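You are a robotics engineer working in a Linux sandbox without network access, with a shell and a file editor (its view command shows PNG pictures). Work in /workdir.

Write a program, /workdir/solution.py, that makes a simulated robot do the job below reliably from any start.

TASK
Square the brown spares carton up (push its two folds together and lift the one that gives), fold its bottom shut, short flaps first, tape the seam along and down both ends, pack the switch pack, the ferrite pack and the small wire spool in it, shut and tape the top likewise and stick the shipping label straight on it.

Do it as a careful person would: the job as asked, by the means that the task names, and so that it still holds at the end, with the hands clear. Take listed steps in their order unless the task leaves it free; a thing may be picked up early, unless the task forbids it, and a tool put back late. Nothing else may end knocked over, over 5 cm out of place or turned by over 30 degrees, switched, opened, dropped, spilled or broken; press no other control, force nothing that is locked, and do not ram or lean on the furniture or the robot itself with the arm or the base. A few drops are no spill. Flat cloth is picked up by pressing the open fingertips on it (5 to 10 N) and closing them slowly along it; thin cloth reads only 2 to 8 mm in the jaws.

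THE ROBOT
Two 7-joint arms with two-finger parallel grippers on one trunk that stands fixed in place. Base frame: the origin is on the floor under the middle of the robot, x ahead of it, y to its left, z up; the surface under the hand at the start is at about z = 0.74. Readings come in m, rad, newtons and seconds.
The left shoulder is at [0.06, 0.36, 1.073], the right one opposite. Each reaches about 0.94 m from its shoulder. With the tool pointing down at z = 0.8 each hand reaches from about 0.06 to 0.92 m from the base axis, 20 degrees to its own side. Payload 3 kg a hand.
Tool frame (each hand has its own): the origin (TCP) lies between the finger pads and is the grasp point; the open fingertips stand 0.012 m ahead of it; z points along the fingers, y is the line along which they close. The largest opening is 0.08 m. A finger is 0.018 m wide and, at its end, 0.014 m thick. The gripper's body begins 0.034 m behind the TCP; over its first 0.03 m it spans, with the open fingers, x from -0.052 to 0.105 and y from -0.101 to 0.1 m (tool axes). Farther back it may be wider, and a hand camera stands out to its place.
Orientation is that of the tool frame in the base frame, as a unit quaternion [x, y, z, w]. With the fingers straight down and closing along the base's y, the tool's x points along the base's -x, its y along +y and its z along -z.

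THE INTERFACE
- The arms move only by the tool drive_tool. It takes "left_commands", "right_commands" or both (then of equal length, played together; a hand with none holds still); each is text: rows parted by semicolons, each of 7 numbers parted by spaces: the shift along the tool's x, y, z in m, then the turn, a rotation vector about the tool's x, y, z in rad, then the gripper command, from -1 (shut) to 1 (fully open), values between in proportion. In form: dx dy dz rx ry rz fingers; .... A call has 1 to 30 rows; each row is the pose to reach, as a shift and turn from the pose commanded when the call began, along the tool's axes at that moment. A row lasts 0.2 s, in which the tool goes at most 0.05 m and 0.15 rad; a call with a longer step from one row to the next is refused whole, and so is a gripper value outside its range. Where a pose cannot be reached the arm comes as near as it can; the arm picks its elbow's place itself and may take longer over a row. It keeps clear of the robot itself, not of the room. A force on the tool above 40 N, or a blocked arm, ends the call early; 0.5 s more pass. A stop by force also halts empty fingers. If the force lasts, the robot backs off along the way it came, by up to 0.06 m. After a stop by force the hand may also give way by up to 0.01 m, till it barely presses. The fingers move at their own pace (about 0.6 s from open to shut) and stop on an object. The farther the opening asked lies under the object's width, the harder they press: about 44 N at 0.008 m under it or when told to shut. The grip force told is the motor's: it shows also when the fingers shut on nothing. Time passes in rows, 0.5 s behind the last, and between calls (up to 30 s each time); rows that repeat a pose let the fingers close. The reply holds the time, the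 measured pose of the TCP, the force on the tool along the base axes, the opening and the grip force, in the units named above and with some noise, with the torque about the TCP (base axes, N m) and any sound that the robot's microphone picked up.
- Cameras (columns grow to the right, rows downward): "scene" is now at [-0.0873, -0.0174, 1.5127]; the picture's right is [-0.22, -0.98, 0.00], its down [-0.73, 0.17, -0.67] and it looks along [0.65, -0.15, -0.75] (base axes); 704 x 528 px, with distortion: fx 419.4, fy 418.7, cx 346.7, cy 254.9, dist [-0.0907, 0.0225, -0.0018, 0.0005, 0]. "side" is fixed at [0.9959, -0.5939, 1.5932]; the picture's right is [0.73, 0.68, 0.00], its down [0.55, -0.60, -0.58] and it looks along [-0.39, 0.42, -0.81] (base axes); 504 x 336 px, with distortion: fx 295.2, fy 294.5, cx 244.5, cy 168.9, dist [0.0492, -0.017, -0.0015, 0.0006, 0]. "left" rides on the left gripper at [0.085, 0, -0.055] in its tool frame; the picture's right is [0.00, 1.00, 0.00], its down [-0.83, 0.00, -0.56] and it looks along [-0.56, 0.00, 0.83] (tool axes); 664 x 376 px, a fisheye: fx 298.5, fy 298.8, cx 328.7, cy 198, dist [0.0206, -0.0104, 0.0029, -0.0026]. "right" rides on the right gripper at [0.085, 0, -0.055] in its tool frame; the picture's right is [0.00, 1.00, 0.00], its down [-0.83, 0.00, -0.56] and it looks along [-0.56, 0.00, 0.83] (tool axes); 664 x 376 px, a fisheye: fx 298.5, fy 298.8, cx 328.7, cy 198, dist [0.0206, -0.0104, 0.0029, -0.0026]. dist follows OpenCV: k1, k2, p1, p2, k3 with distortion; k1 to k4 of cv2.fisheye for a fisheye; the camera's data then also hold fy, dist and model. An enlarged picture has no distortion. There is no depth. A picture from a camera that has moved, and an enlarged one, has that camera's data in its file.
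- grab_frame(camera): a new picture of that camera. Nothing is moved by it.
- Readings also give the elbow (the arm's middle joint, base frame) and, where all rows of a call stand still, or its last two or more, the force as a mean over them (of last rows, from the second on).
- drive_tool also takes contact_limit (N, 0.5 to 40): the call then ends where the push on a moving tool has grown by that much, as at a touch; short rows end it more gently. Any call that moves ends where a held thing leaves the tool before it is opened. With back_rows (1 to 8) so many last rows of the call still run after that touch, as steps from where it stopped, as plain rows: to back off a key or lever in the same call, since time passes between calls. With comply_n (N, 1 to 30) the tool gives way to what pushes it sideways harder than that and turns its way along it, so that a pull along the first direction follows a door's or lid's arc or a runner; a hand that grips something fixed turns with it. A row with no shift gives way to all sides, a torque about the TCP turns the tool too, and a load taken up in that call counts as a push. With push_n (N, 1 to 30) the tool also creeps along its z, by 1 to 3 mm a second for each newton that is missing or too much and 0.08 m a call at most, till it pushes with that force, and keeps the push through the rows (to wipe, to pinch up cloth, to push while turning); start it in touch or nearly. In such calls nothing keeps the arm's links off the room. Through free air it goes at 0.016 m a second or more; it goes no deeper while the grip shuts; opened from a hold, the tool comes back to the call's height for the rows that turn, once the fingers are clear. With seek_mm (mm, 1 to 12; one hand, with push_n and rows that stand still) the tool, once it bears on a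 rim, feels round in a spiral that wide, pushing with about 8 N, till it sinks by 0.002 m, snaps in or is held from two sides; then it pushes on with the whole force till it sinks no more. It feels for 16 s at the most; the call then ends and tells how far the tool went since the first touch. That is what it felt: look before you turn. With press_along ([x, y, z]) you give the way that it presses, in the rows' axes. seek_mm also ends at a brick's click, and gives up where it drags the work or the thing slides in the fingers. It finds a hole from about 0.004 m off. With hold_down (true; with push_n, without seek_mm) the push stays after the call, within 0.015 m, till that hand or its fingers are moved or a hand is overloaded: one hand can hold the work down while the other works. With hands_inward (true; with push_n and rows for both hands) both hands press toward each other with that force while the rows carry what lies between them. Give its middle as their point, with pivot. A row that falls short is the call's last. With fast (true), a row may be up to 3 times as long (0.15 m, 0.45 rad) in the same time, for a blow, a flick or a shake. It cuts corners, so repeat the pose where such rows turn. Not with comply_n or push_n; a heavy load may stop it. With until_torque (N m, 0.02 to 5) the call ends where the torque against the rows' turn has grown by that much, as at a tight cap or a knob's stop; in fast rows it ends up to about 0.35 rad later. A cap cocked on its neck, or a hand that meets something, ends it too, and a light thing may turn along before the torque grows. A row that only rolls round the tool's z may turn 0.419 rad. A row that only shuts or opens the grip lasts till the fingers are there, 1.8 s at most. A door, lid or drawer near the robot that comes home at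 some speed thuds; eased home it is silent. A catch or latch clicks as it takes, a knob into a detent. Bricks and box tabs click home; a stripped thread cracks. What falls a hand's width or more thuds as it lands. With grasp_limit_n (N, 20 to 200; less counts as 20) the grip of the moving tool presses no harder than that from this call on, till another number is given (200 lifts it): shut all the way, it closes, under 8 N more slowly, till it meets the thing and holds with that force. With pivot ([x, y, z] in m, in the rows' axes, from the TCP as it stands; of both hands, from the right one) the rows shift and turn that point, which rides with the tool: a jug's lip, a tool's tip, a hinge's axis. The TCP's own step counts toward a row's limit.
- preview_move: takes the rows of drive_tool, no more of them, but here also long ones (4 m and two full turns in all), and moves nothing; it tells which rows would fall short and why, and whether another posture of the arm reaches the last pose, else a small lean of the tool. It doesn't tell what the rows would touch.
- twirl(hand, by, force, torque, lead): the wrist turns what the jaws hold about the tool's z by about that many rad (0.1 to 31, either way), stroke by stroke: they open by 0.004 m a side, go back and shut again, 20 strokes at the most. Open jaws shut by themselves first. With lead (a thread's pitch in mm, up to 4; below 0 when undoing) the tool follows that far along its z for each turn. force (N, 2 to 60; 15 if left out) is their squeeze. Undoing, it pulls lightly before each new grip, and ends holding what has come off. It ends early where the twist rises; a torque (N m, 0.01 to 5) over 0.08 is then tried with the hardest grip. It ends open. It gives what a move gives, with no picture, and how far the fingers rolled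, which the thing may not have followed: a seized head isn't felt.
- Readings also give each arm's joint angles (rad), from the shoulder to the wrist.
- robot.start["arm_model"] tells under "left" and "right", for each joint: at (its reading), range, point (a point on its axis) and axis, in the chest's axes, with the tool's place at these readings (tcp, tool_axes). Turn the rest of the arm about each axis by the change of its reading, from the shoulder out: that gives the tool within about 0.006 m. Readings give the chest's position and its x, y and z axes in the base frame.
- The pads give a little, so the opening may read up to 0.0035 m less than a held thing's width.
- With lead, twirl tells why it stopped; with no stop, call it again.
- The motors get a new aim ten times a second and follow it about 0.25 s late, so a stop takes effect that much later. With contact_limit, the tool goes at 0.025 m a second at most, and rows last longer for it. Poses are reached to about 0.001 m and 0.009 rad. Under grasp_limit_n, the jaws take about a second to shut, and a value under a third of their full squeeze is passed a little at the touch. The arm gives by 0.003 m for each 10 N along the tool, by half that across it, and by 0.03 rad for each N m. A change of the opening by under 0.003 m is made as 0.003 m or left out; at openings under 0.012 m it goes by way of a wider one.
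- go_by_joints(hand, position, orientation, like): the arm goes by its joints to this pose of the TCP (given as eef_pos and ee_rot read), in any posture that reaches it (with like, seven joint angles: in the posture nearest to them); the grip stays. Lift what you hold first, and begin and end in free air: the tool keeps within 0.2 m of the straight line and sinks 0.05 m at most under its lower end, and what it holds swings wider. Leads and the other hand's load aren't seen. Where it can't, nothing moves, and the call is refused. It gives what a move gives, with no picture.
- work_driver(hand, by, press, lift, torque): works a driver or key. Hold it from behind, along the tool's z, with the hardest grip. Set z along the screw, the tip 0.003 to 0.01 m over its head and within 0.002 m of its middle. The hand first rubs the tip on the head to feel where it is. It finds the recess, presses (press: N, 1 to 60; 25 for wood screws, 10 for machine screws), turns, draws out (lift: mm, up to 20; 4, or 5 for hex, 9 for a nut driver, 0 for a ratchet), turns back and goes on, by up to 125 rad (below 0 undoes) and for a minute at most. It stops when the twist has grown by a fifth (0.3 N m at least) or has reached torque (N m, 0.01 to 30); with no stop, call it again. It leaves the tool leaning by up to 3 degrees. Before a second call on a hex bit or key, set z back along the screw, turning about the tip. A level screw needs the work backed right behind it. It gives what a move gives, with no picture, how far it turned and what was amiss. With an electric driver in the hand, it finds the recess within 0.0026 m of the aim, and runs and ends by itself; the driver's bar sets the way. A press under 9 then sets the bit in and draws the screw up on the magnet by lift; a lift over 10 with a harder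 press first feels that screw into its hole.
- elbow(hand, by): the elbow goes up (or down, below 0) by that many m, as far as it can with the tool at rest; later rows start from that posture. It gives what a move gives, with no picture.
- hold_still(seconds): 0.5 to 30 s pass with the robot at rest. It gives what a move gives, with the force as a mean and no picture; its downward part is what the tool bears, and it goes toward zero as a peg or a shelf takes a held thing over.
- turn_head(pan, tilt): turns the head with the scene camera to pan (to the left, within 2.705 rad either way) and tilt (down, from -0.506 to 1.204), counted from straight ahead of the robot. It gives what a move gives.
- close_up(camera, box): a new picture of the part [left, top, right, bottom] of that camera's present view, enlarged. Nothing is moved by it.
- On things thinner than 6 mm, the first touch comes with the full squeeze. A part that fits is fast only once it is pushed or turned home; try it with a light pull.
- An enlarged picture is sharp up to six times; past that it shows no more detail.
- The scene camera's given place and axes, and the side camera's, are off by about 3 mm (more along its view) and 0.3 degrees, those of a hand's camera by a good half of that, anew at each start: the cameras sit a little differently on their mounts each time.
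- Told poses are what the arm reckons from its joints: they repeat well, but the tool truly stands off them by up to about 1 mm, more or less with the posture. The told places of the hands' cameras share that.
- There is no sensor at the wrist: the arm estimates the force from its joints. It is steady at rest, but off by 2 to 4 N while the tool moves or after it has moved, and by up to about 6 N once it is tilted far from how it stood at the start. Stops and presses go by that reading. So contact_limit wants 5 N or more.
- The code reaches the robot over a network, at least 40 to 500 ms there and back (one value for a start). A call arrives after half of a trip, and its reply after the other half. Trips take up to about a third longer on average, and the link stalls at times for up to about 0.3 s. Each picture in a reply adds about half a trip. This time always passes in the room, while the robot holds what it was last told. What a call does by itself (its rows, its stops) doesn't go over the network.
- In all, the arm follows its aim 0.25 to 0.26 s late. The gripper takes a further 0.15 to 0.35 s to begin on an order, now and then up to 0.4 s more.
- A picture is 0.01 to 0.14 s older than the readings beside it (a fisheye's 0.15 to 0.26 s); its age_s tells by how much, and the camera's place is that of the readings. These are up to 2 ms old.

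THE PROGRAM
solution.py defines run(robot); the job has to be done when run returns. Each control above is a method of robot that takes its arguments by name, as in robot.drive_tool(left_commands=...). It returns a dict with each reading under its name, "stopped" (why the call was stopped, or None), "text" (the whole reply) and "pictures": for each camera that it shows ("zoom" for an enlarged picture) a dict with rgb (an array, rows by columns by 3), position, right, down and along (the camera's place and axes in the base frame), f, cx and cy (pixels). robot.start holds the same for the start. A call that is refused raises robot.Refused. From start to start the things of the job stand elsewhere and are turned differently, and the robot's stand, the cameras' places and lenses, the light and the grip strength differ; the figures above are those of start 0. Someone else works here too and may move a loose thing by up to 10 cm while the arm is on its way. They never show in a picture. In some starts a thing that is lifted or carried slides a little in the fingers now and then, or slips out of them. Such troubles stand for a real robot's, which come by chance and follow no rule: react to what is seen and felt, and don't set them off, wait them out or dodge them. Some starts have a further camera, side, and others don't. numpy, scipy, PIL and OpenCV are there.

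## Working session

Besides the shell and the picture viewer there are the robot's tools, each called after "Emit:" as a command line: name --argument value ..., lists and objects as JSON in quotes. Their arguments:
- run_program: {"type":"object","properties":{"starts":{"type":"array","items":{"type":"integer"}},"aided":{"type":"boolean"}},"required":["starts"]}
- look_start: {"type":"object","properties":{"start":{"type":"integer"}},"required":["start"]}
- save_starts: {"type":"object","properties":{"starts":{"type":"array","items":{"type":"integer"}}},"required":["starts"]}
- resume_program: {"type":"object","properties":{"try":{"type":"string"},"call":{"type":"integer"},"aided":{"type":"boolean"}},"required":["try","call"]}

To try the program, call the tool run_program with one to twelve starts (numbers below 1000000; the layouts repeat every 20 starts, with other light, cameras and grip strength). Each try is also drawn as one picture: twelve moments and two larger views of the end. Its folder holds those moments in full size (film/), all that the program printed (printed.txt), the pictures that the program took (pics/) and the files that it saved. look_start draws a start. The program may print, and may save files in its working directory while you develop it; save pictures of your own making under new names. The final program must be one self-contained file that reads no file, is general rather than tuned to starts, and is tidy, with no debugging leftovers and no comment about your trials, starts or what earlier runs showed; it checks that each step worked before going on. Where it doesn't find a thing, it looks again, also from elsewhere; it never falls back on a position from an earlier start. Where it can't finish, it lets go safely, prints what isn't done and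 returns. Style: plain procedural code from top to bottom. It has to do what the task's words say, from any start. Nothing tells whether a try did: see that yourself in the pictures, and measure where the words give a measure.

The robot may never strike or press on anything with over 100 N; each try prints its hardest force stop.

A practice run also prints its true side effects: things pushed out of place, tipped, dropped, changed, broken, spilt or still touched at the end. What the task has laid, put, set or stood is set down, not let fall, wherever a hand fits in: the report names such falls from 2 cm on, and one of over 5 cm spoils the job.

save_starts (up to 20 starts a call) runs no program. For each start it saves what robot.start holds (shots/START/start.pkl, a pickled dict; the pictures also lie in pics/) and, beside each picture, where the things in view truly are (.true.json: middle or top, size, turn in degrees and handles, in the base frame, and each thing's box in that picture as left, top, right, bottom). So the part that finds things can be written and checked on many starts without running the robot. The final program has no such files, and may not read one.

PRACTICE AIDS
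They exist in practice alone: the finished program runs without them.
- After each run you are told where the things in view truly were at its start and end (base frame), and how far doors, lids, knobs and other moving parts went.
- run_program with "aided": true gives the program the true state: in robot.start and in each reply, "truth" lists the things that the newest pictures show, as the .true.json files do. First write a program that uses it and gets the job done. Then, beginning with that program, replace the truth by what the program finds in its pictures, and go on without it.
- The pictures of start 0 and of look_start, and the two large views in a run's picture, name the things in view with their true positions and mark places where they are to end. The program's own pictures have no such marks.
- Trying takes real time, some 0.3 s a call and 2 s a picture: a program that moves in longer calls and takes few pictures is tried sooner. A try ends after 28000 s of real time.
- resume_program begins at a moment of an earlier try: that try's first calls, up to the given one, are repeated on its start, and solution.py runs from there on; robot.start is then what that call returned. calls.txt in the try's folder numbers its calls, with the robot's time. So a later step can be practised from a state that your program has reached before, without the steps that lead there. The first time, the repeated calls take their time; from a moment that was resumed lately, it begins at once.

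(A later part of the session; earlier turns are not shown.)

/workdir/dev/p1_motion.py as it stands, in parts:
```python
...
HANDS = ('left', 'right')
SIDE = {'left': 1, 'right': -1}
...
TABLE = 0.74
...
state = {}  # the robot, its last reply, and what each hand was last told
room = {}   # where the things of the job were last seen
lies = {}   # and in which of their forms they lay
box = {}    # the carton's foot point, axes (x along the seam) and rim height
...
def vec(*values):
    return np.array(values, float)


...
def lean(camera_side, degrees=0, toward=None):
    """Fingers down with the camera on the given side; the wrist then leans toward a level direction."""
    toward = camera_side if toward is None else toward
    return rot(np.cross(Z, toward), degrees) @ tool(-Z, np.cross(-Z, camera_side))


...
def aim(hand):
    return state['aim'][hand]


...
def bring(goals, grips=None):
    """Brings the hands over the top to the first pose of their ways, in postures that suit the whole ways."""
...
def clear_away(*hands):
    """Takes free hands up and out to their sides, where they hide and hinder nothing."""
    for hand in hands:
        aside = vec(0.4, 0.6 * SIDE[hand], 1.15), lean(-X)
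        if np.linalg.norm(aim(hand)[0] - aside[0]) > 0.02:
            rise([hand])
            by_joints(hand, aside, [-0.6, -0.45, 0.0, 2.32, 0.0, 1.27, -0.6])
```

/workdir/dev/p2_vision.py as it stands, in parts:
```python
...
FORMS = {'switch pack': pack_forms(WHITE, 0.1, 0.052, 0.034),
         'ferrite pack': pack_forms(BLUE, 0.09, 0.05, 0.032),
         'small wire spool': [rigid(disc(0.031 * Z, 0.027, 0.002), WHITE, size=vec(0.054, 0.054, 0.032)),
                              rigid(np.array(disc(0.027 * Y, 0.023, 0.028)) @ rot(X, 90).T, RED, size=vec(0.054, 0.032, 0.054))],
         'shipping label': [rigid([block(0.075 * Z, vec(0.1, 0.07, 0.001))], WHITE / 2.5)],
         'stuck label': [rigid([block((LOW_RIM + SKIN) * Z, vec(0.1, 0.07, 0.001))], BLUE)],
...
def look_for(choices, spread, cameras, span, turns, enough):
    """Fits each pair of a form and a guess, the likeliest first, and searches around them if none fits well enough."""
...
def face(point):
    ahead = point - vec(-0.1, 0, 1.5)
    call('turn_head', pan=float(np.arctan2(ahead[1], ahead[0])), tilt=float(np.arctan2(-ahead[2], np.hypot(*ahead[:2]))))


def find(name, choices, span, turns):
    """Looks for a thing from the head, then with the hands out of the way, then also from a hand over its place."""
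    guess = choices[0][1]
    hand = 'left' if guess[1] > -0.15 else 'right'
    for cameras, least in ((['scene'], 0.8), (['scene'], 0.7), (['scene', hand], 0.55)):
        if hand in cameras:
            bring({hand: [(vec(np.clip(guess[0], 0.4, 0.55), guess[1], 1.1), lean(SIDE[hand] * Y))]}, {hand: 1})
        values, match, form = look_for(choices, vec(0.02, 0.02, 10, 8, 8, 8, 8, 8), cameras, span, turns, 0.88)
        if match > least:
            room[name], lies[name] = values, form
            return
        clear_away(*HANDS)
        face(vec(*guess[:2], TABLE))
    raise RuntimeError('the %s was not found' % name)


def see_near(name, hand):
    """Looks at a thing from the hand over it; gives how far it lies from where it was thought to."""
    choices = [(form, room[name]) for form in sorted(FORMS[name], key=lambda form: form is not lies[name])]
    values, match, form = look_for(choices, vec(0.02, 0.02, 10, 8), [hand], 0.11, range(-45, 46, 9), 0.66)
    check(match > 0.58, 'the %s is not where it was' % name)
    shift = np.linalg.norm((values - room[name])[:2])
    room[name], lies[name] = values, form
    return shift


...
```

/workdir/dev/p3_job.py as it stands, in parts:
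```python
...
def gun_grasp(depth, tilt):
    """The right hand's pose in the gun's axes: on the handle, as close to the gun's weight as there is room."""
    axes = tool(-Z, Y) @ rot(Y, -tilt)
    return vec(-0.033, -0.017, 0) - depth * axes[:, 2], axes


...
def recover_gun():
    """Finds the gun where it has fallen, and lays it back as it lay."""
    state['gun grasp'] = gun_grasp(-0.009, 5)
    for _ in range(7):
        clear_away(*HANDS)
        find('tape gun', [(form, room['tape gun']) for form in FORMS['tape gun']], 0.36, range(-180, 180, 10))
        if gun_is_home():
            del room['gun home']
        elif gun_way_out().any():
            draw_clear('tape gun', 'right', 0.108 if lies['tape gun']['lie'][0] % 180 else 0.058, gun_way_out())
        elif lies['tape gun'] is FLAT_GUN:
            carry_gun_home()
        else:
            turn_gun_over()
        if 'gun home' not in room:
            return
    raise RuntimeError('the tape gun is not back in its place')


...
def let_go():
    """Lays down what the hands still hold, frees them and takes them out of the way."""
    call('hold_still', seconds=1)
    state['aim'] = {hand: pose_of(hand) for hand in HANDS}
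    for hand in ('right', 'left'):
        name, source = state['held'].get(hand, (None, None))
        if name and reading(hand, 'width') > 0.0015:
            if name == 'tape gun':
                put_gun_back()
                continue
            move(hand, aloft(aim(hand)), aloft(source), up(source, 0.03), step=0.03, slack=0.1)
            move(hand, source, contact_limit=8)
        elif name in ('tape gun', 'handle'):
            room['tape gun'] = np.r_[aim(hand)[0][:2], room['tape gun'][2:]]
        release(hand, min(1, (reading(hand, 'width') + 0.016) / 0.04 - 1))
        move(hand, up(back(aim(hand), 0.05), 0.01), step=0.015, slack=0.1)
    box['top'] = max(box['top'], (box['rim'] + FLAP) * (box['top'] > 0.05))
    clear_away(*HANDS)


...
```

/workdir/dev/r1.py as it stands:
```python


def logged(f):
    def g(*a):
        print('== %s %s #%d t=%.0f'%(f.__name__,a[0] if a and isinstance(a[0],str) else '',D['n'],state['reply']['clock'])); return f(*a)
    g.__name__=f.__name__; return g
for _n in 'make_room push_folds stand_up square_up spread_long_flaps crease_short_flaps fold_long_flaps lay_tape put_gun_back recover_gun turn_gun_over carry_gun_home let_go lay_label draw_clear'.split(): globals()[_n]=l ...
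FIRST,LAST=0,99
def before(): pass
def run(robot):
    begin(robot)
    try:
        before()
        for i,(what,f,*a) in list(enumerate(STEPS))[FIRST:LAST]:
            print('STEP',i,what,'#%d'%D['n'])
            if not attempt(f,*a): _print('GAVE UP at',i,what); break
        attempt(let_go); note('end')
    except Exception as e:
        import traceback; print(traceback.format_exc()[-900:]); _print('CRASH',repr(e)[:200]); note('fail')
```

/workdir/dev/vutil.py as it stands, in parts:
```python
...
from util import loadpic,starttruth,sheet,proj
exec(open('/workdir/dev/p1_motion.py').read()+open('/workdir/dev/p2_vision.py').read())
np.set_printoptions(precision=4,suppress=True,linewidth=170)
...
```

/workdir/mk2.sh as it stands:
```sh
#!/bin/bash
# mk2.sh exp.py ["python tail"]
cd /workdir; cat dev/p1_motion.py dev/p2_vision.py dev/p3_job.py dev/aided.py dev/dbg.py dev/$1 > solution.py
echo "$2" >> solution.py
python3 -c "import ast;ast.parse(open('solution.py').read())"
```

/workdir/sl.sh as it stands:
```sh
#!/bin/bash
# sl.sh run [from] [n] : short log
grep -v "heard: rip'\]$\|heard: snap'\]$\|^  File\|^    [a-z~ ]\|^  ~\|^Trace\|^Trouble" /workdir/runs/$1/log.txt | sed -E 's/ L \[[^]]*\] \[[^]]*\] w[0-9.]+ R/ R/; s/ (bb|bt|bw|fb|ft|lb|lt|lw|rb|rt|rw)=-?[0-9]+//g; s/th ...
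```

```bash
cd /workdir; ./sl.sh 079_start45 1 24 220; echo; ./sl.sh 080_start50 1 40 220
```

```text
RESUME ('074_start45', 109)
== let_go #109 t=208
 >>#112 ['right hand out of reach, approached as far as the arm can: row 1 (row 1: the arm is stretched; short by 0.006 m and 0.0 rad)']
STEP 2 shutting and taping the bottom #118
 see#122 standing/0 lrs q0.92 (0.599 -0.242) -5 88 88 88 48 47 ERR -2.1 0.6 0.3 -0.5 0.6 0.3 1.0 1.1 [s0:0.69 s0:0.67]
== recover_gun #122 t=232
 see#127 tape gun/2 s q0.39 (0.643 -0.186) -6 -0 [t1:0.26 t0:0.15]
 see#129 tape gun/3 s q0.53 (0.503 -0.291) 152 -0 [t2:0.45 t2:0.38]
 see#133 tape gun/2 sr q0.40 (0.598 -0.337) 153 2 [t1:0.33 t2:0.19]
 find:661 < recover_gun:1211 < shut:1289
#137 TROUBLE the tape gun was not found t=281 R [ 0.4003 -0.5995 1.1497] [ 0. 1. -0.2] w0.0799 GUN None
== let_go #137 t=281
 see#150 standing/0 lrs q0.94 (0.599 -0.242) -5 88 88 88 48 48 ERR -2.1 1.0 0.2 -0.4 0.3 0.4 0.7 1.4 [s0:0.94 s0:0.71]
== recover_gun #150 t=302
 see#155 tape gun/2 s q0.39 (0.648 -0.188) -6 -2 [t0:0.21 t3:0.27]
 see#157 tape gun/2 s q0.39 (0.649 -0.188) -6 -3 [t2:0.31 t0:0.21]
 see#161 tape gun/2 sr q0.41 (0.598 -0.338) 153 2 [t1:0.34 t3:0.29]
 find:661 < recover_gun:1211 < shut:1289
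#165 TROUBLE the tape gun was not found t=352 R [ 0.4 -0.6006 1.1503] [0.6 0.8 1.3] w0.0799 GUN None
== let_go #165 t=352
 see#178 standing/0 lrs q0.94 (0.599 -0.242) -5 88 88 88 48 48 ERR -2.1 1.0 0.2 -0.5 0.3 0.2 0.6 1.3 [s0:0.94 s0:0.66]
== recover_gun #178 t=374
 see#183 tape gun/2 s q0.39 (0.648 -0.188) -6 -3 [t2:0.38 t0:0.20]
 see#185 tape gun/2 s q0.40 (0.599 -0.338) 153 1 [t2:0.38 t0:0.21]

RESUME ('074_start50', 140)
== let_go #140 t=264
STEP 2 shutting and taping the bottom #149
 see#153 standing/0 lrs q0.83 (0.630 -0.225) 2 89 89 87 90 86 ERR 1.1 -0.1 -0.2 -0.1 -1.2 -3.1 -0.5 -4.7 [s0:0.82 s0:0.78]
== recover_gun #153 t=286
 see#158 tape gun/1 s q0.58 (0.745 -0.469) -126 -0 [t2:0.57 t0:0.25]
 see#160 tape gun/1 s q0.60 (0.746 -0.470) -126 0 [t3:0.37 t0:0.24]
 see#164 tape gun/1 sr q0.63 (0.748 -0.473) -125 0 ERR -2.4 -2.7 -1.0 0.1 [t0:0.31 t2:0.18]
== draw_clear tape gun #164 t=316
 plan? draw_clear 0.13 
 see#175 tape gun/1 s q0.78 (0.678 -0.626) -123 -0 [t1:0.76 t0:0.40]
 see#177 tape gun/1 s q0.71 (0.678 -0.624) -123 1 [t1:0.71 t0:0.37]
== turn_gun_over #177 t=369
 plan? turn_gun_over 47.75 
 plan? turn_gun_over 4.22 
 plan take_gun 4.22 {'r': None}
 see#179 tape gun/1 r q0.67 (0.683 -0.621) -122 -1 ERR -0.3 4.1 -1.1 -1.3 [t0:0.38 t3:0.19]
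 see#181 tape gun/1 r q0.74 (0.681 -0.620) -123 -4 ERR -1.9 5.1 -1.8 -3.8 [t3:0.48 t2:0.41]
#187 gun hangs t=396 R [ 0.7921 -0.4957 1.1054] [ 0.4 -0.2 -5.3] w0.0220 GUN ([0.762, -0.513, 0.968], -122.0, 104, [[0.788, -0.503, 1.059]])
#190 gun swung t=407 R [ 0.945 -0.6065 1.0896] [-0.3 -1.3 -3.5] w0.0220 GUN ([0.98, -0.59, 0.945], -3.0, 78, [[0.959, -0.607, 1.036]])
#193 gun laid t=415 R [ 0.6145 -0.5916 0.7724] [-2.4 0.3 4. ] w0.0220 GUN ([0.767, -0.581, 0.771], -3.0, 3, [[0.673, -0.594, 0.766]])
 see#198 tape gun/0 s q0.86 (0.805 -0.576) -2 0 [t0:0.85 t3:0.53]
== fold_long_flaps #198 t=428
#203 left flap t=451 R [ 0.6753 -0.3941 1.0268] [-1.1 0.5 -0.8] w0.0603 None
#207 right flap t=462 R [ 0.6708 -0.2598 0.9234] [-4.6 1.5 11.4] w0.0644 None
#212 taken over t=472 R [ 0.6724 -0.3104 1.0185] [-0.5 -1.1 -0.1] w0.0641 ([0.63, -0.303, 0.861], 2.0, 90)
 see#215 standing/0 rs q0.75 (0.629 -0.226) 1 89 88 88 88 88 ERR 0.3 0.5 -0.8 0.6 -1.9 -1.9 -2.1 -2.7 [s0:0.69]
== lay_tape #215 t=475
 see#217 tape gun/0 r q0.89 (0.802 -0.573) -2 0 ERR -1.5 -0.1 0.2 0.0 [t1:0.43 t2:0.33]
 see#219 tape gun/0 r q0.84 (0.804 -0.573) -2 0 ERR 1.1 -0.1 0.2 0.0 [t3:0.44 t1:0.38]
 #225 handle 5.3 -0.0040 grip 40
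#227 gun upright t=498 R [ 0.8093 -0.2129 1.12 ] [-1.5 -1.5 -4.4] w0.0220 GUN ([0.825, -0.221, 1.089], 179.0, 90, [[0.812, -0.222, 1.183]])
 #230 roll -0.041 -0.0010 1.1 
 #231 roll -0.041 -0.0025 1.6 
 #232 roll -0.041 -0.0040 2.5 
 #233 roll -0.041 -0.0055 4.2 heard: rip
 #234 roll -0.028 -0.0055 4.1 heard: rip
 #235 roll -0.010 -0.0055 3.9 heard: rip
 #237 pressed 0.0100 [-1.4 -3.3 5.1]
 >>#238 ['heard: rip, rip']
```

View /workdir/runs/079_start45/film.png

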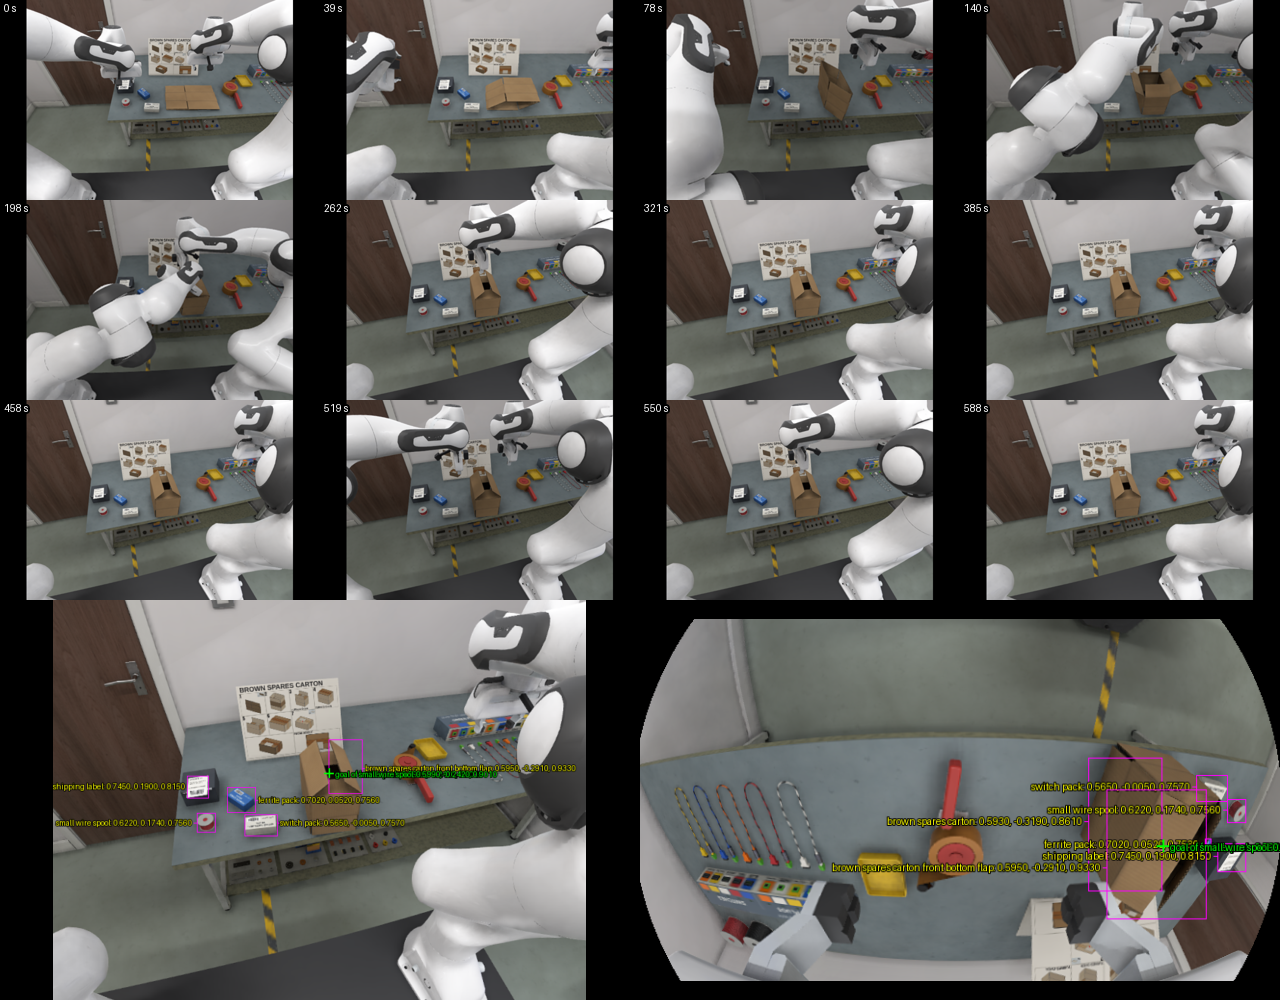

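```bash
cd /workdir; ./sl.sh 080_start50 41 40 200 | grep -v "roll -\|cut "; python3 - <<'E'
p='dev/p3_job.py'; s=open(p).read()
s=s.replace("""        elif name in ('tape gun', 'handle'):
            room['tape gun'] = np.r_[aim(hand)[0][:2], room['tape gun'][2:]]
""","")
s=s.replace("""    state['gun grasp'] = gun_grasp(-0.009, 5)
    for _ in range(7):
        clear_away(*HANDS)
        find('tape gun', [(form, room['tape gun']) for form in FORMS['tape gun']], 0.36, range(-180, 180, 10))
""","""    state['gun grasp'] = gun_grasp(-0.009, 5)
    middle = vec(*(room['gun home'][:2] + box['foot'][:2]) / 2, 0, 0)
    for _ in range(7):
        clear_away(*HANDS)
        find('tape gun', [(form, middle) for form in FORMS['tape gun']], 0.4, range(-180, 180, 10))
""")
open(p,'w').write(s)
p='dev/p2_vision.py'; s=open(p).read()
a=s.index('def find('); b=s.index('def see_near')
s=s[:a]+'''def find(name, choices, span, turns):
    """Looks for a thing from the head, then with the hands out of the way, then also from a hand before and beside it."""
    x, y = choices[0][1][:2]
    hand = 'left' if y > -0.15 else 'right'
    before, beside = (vec(0.42, y, 1.15), lean(-X)), (vec(np.clip(x, 0.4, 0.6), y + 0.08 * SIDE[hand], 1.1), lean(SIDE[hand] * Y))
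    for view, least in ((None, 0.8), (None, 0.7), (before, 0.6), (beside, 0.55)):
        if view:
            bring({hand: [view]}, {hand: 1})
        values, match, form = look_for(choices, vec(0.02, 0.02, 10, 8, 8, 8, 8, 8), ['scene', hand] if view else ['scene'], span, turns, 0.88)
        if match > least:
            room[name], lies[name] = values, form
            return
        clear_away(*HANDS)
        face(vec(x, y, TABLE))
    raise RuntimeError('the %s was not found' % name)


'''+s[b:]
open(p,'w').write(s)
E
cat dev/t38.py | head -60
```

```text
 >>#242 ['heard: rip, rip, rip, rip']
 >>#243 ['heard: rip, rip']
#244 along 0.0052 t=534 R [ 0.474 -0.2267 1.0809] [ 0.3 -0.4 9.1] w0.0223 None
#257 taped t=554 R [ 0.3964 -0.2275 1.018 ] [-1.8 -1.3 -3.8] w0.0220 None
 #258 handle 5.0 -0.0035 grip 40
== put_gun_back #258 t=554
 see#266 tape gun/0 r q0.89 (0.800 -0.574) -1 0 ERR -0.8 -0.1 -0.1 0.0 [t2:0.45 t1:0.44]
 plan? tape_is_whole 0.16 
 see#273 standing/0 lrs q0.87 (0.629 -0.223) 2 90 90 90 91 91 ERR -0.3 0.8 -0.1 0.7 0.0 0.0 0.4 0.7 
 #273 tape 1 -0 -1 -0 1 2 5 10 13 12 10 14 14 14 / 13 7 7 8 11 11 11 12 11 11 11 15 13 14
== let_go #273 t=584
#283 end t=604 R [ 0.3999 -0.6005 1.1501] [-0.6 -0.1 -0.1] w0.0800 ([0.631, -0.301, 0.861], 2.0, 90) 
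from t36 import *
trace=lambda *a:0
def look(ps,guess,span,turns,enough,forms=FORMS['tape gun']):
    global pictures_of
    pictures_of=lambda *c:ps
    t=time.time(); R=[]
    globals()['look_for'].__globals__['pictures_of']=pictures_of
    globals()['look_for'].__globals__['trace']=lambda p,f:R.extend(f)
    v,q,f=look_for([(f,guess) for f in forms],vec(.02,.02,10,8),[],span,turns,enough)
    return v,q,f,' '.join('%d:%.2f'%(FORMS['tape gun'].index(g),m) for _,m,g in R[::-1][:4])+' %.0fs'%(time.time()-t)
if __name__=='__main__':
  ims=[]
  for s,ns in ((59,[116,118]),(45,None),(42,None),(50,None)):
    run='074_start%d'%s; L=[l for l in pickle.load(open('/workdir/runs/%s/looks.pkl'%run,'rb')) if l['name']=='tape gun']
    g0=L[0]['values']
    L=[l for l in L if l['n']>112][:3 if s!=42 else 1] if ns is None else [l for l in L if l['n'] in ns]
    for l in L:
        f=picfor(run,l['n']-(len(l['cams'])>1 and s==50),0); p=lp(f); t=l['T'].get('red tape gun')
        g=vec(g0[0]+0.037,g0[1]+(0.009 if ns else 0.09),g0[2],0)
        v,q,form,txt=look([p],g,0.3,range(-180,180,10),0.5 if ns else 0.88)
        print(s,l['n'],f[-14:],v,txt,gun_frame(v,*form['lie'])[0],t and (t['centre'],t['yaw']))
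        ims.append(draw(p,form,v,size=300))
  sheet(ims,5,'/workdir/pics/a.png',1)
```

```bash
cd /workdir; ./mk2.sh r1.py; cp -r dev/p?_*.py dev/old/ 2>/dev/null; echo ok
```

```text
ok
```

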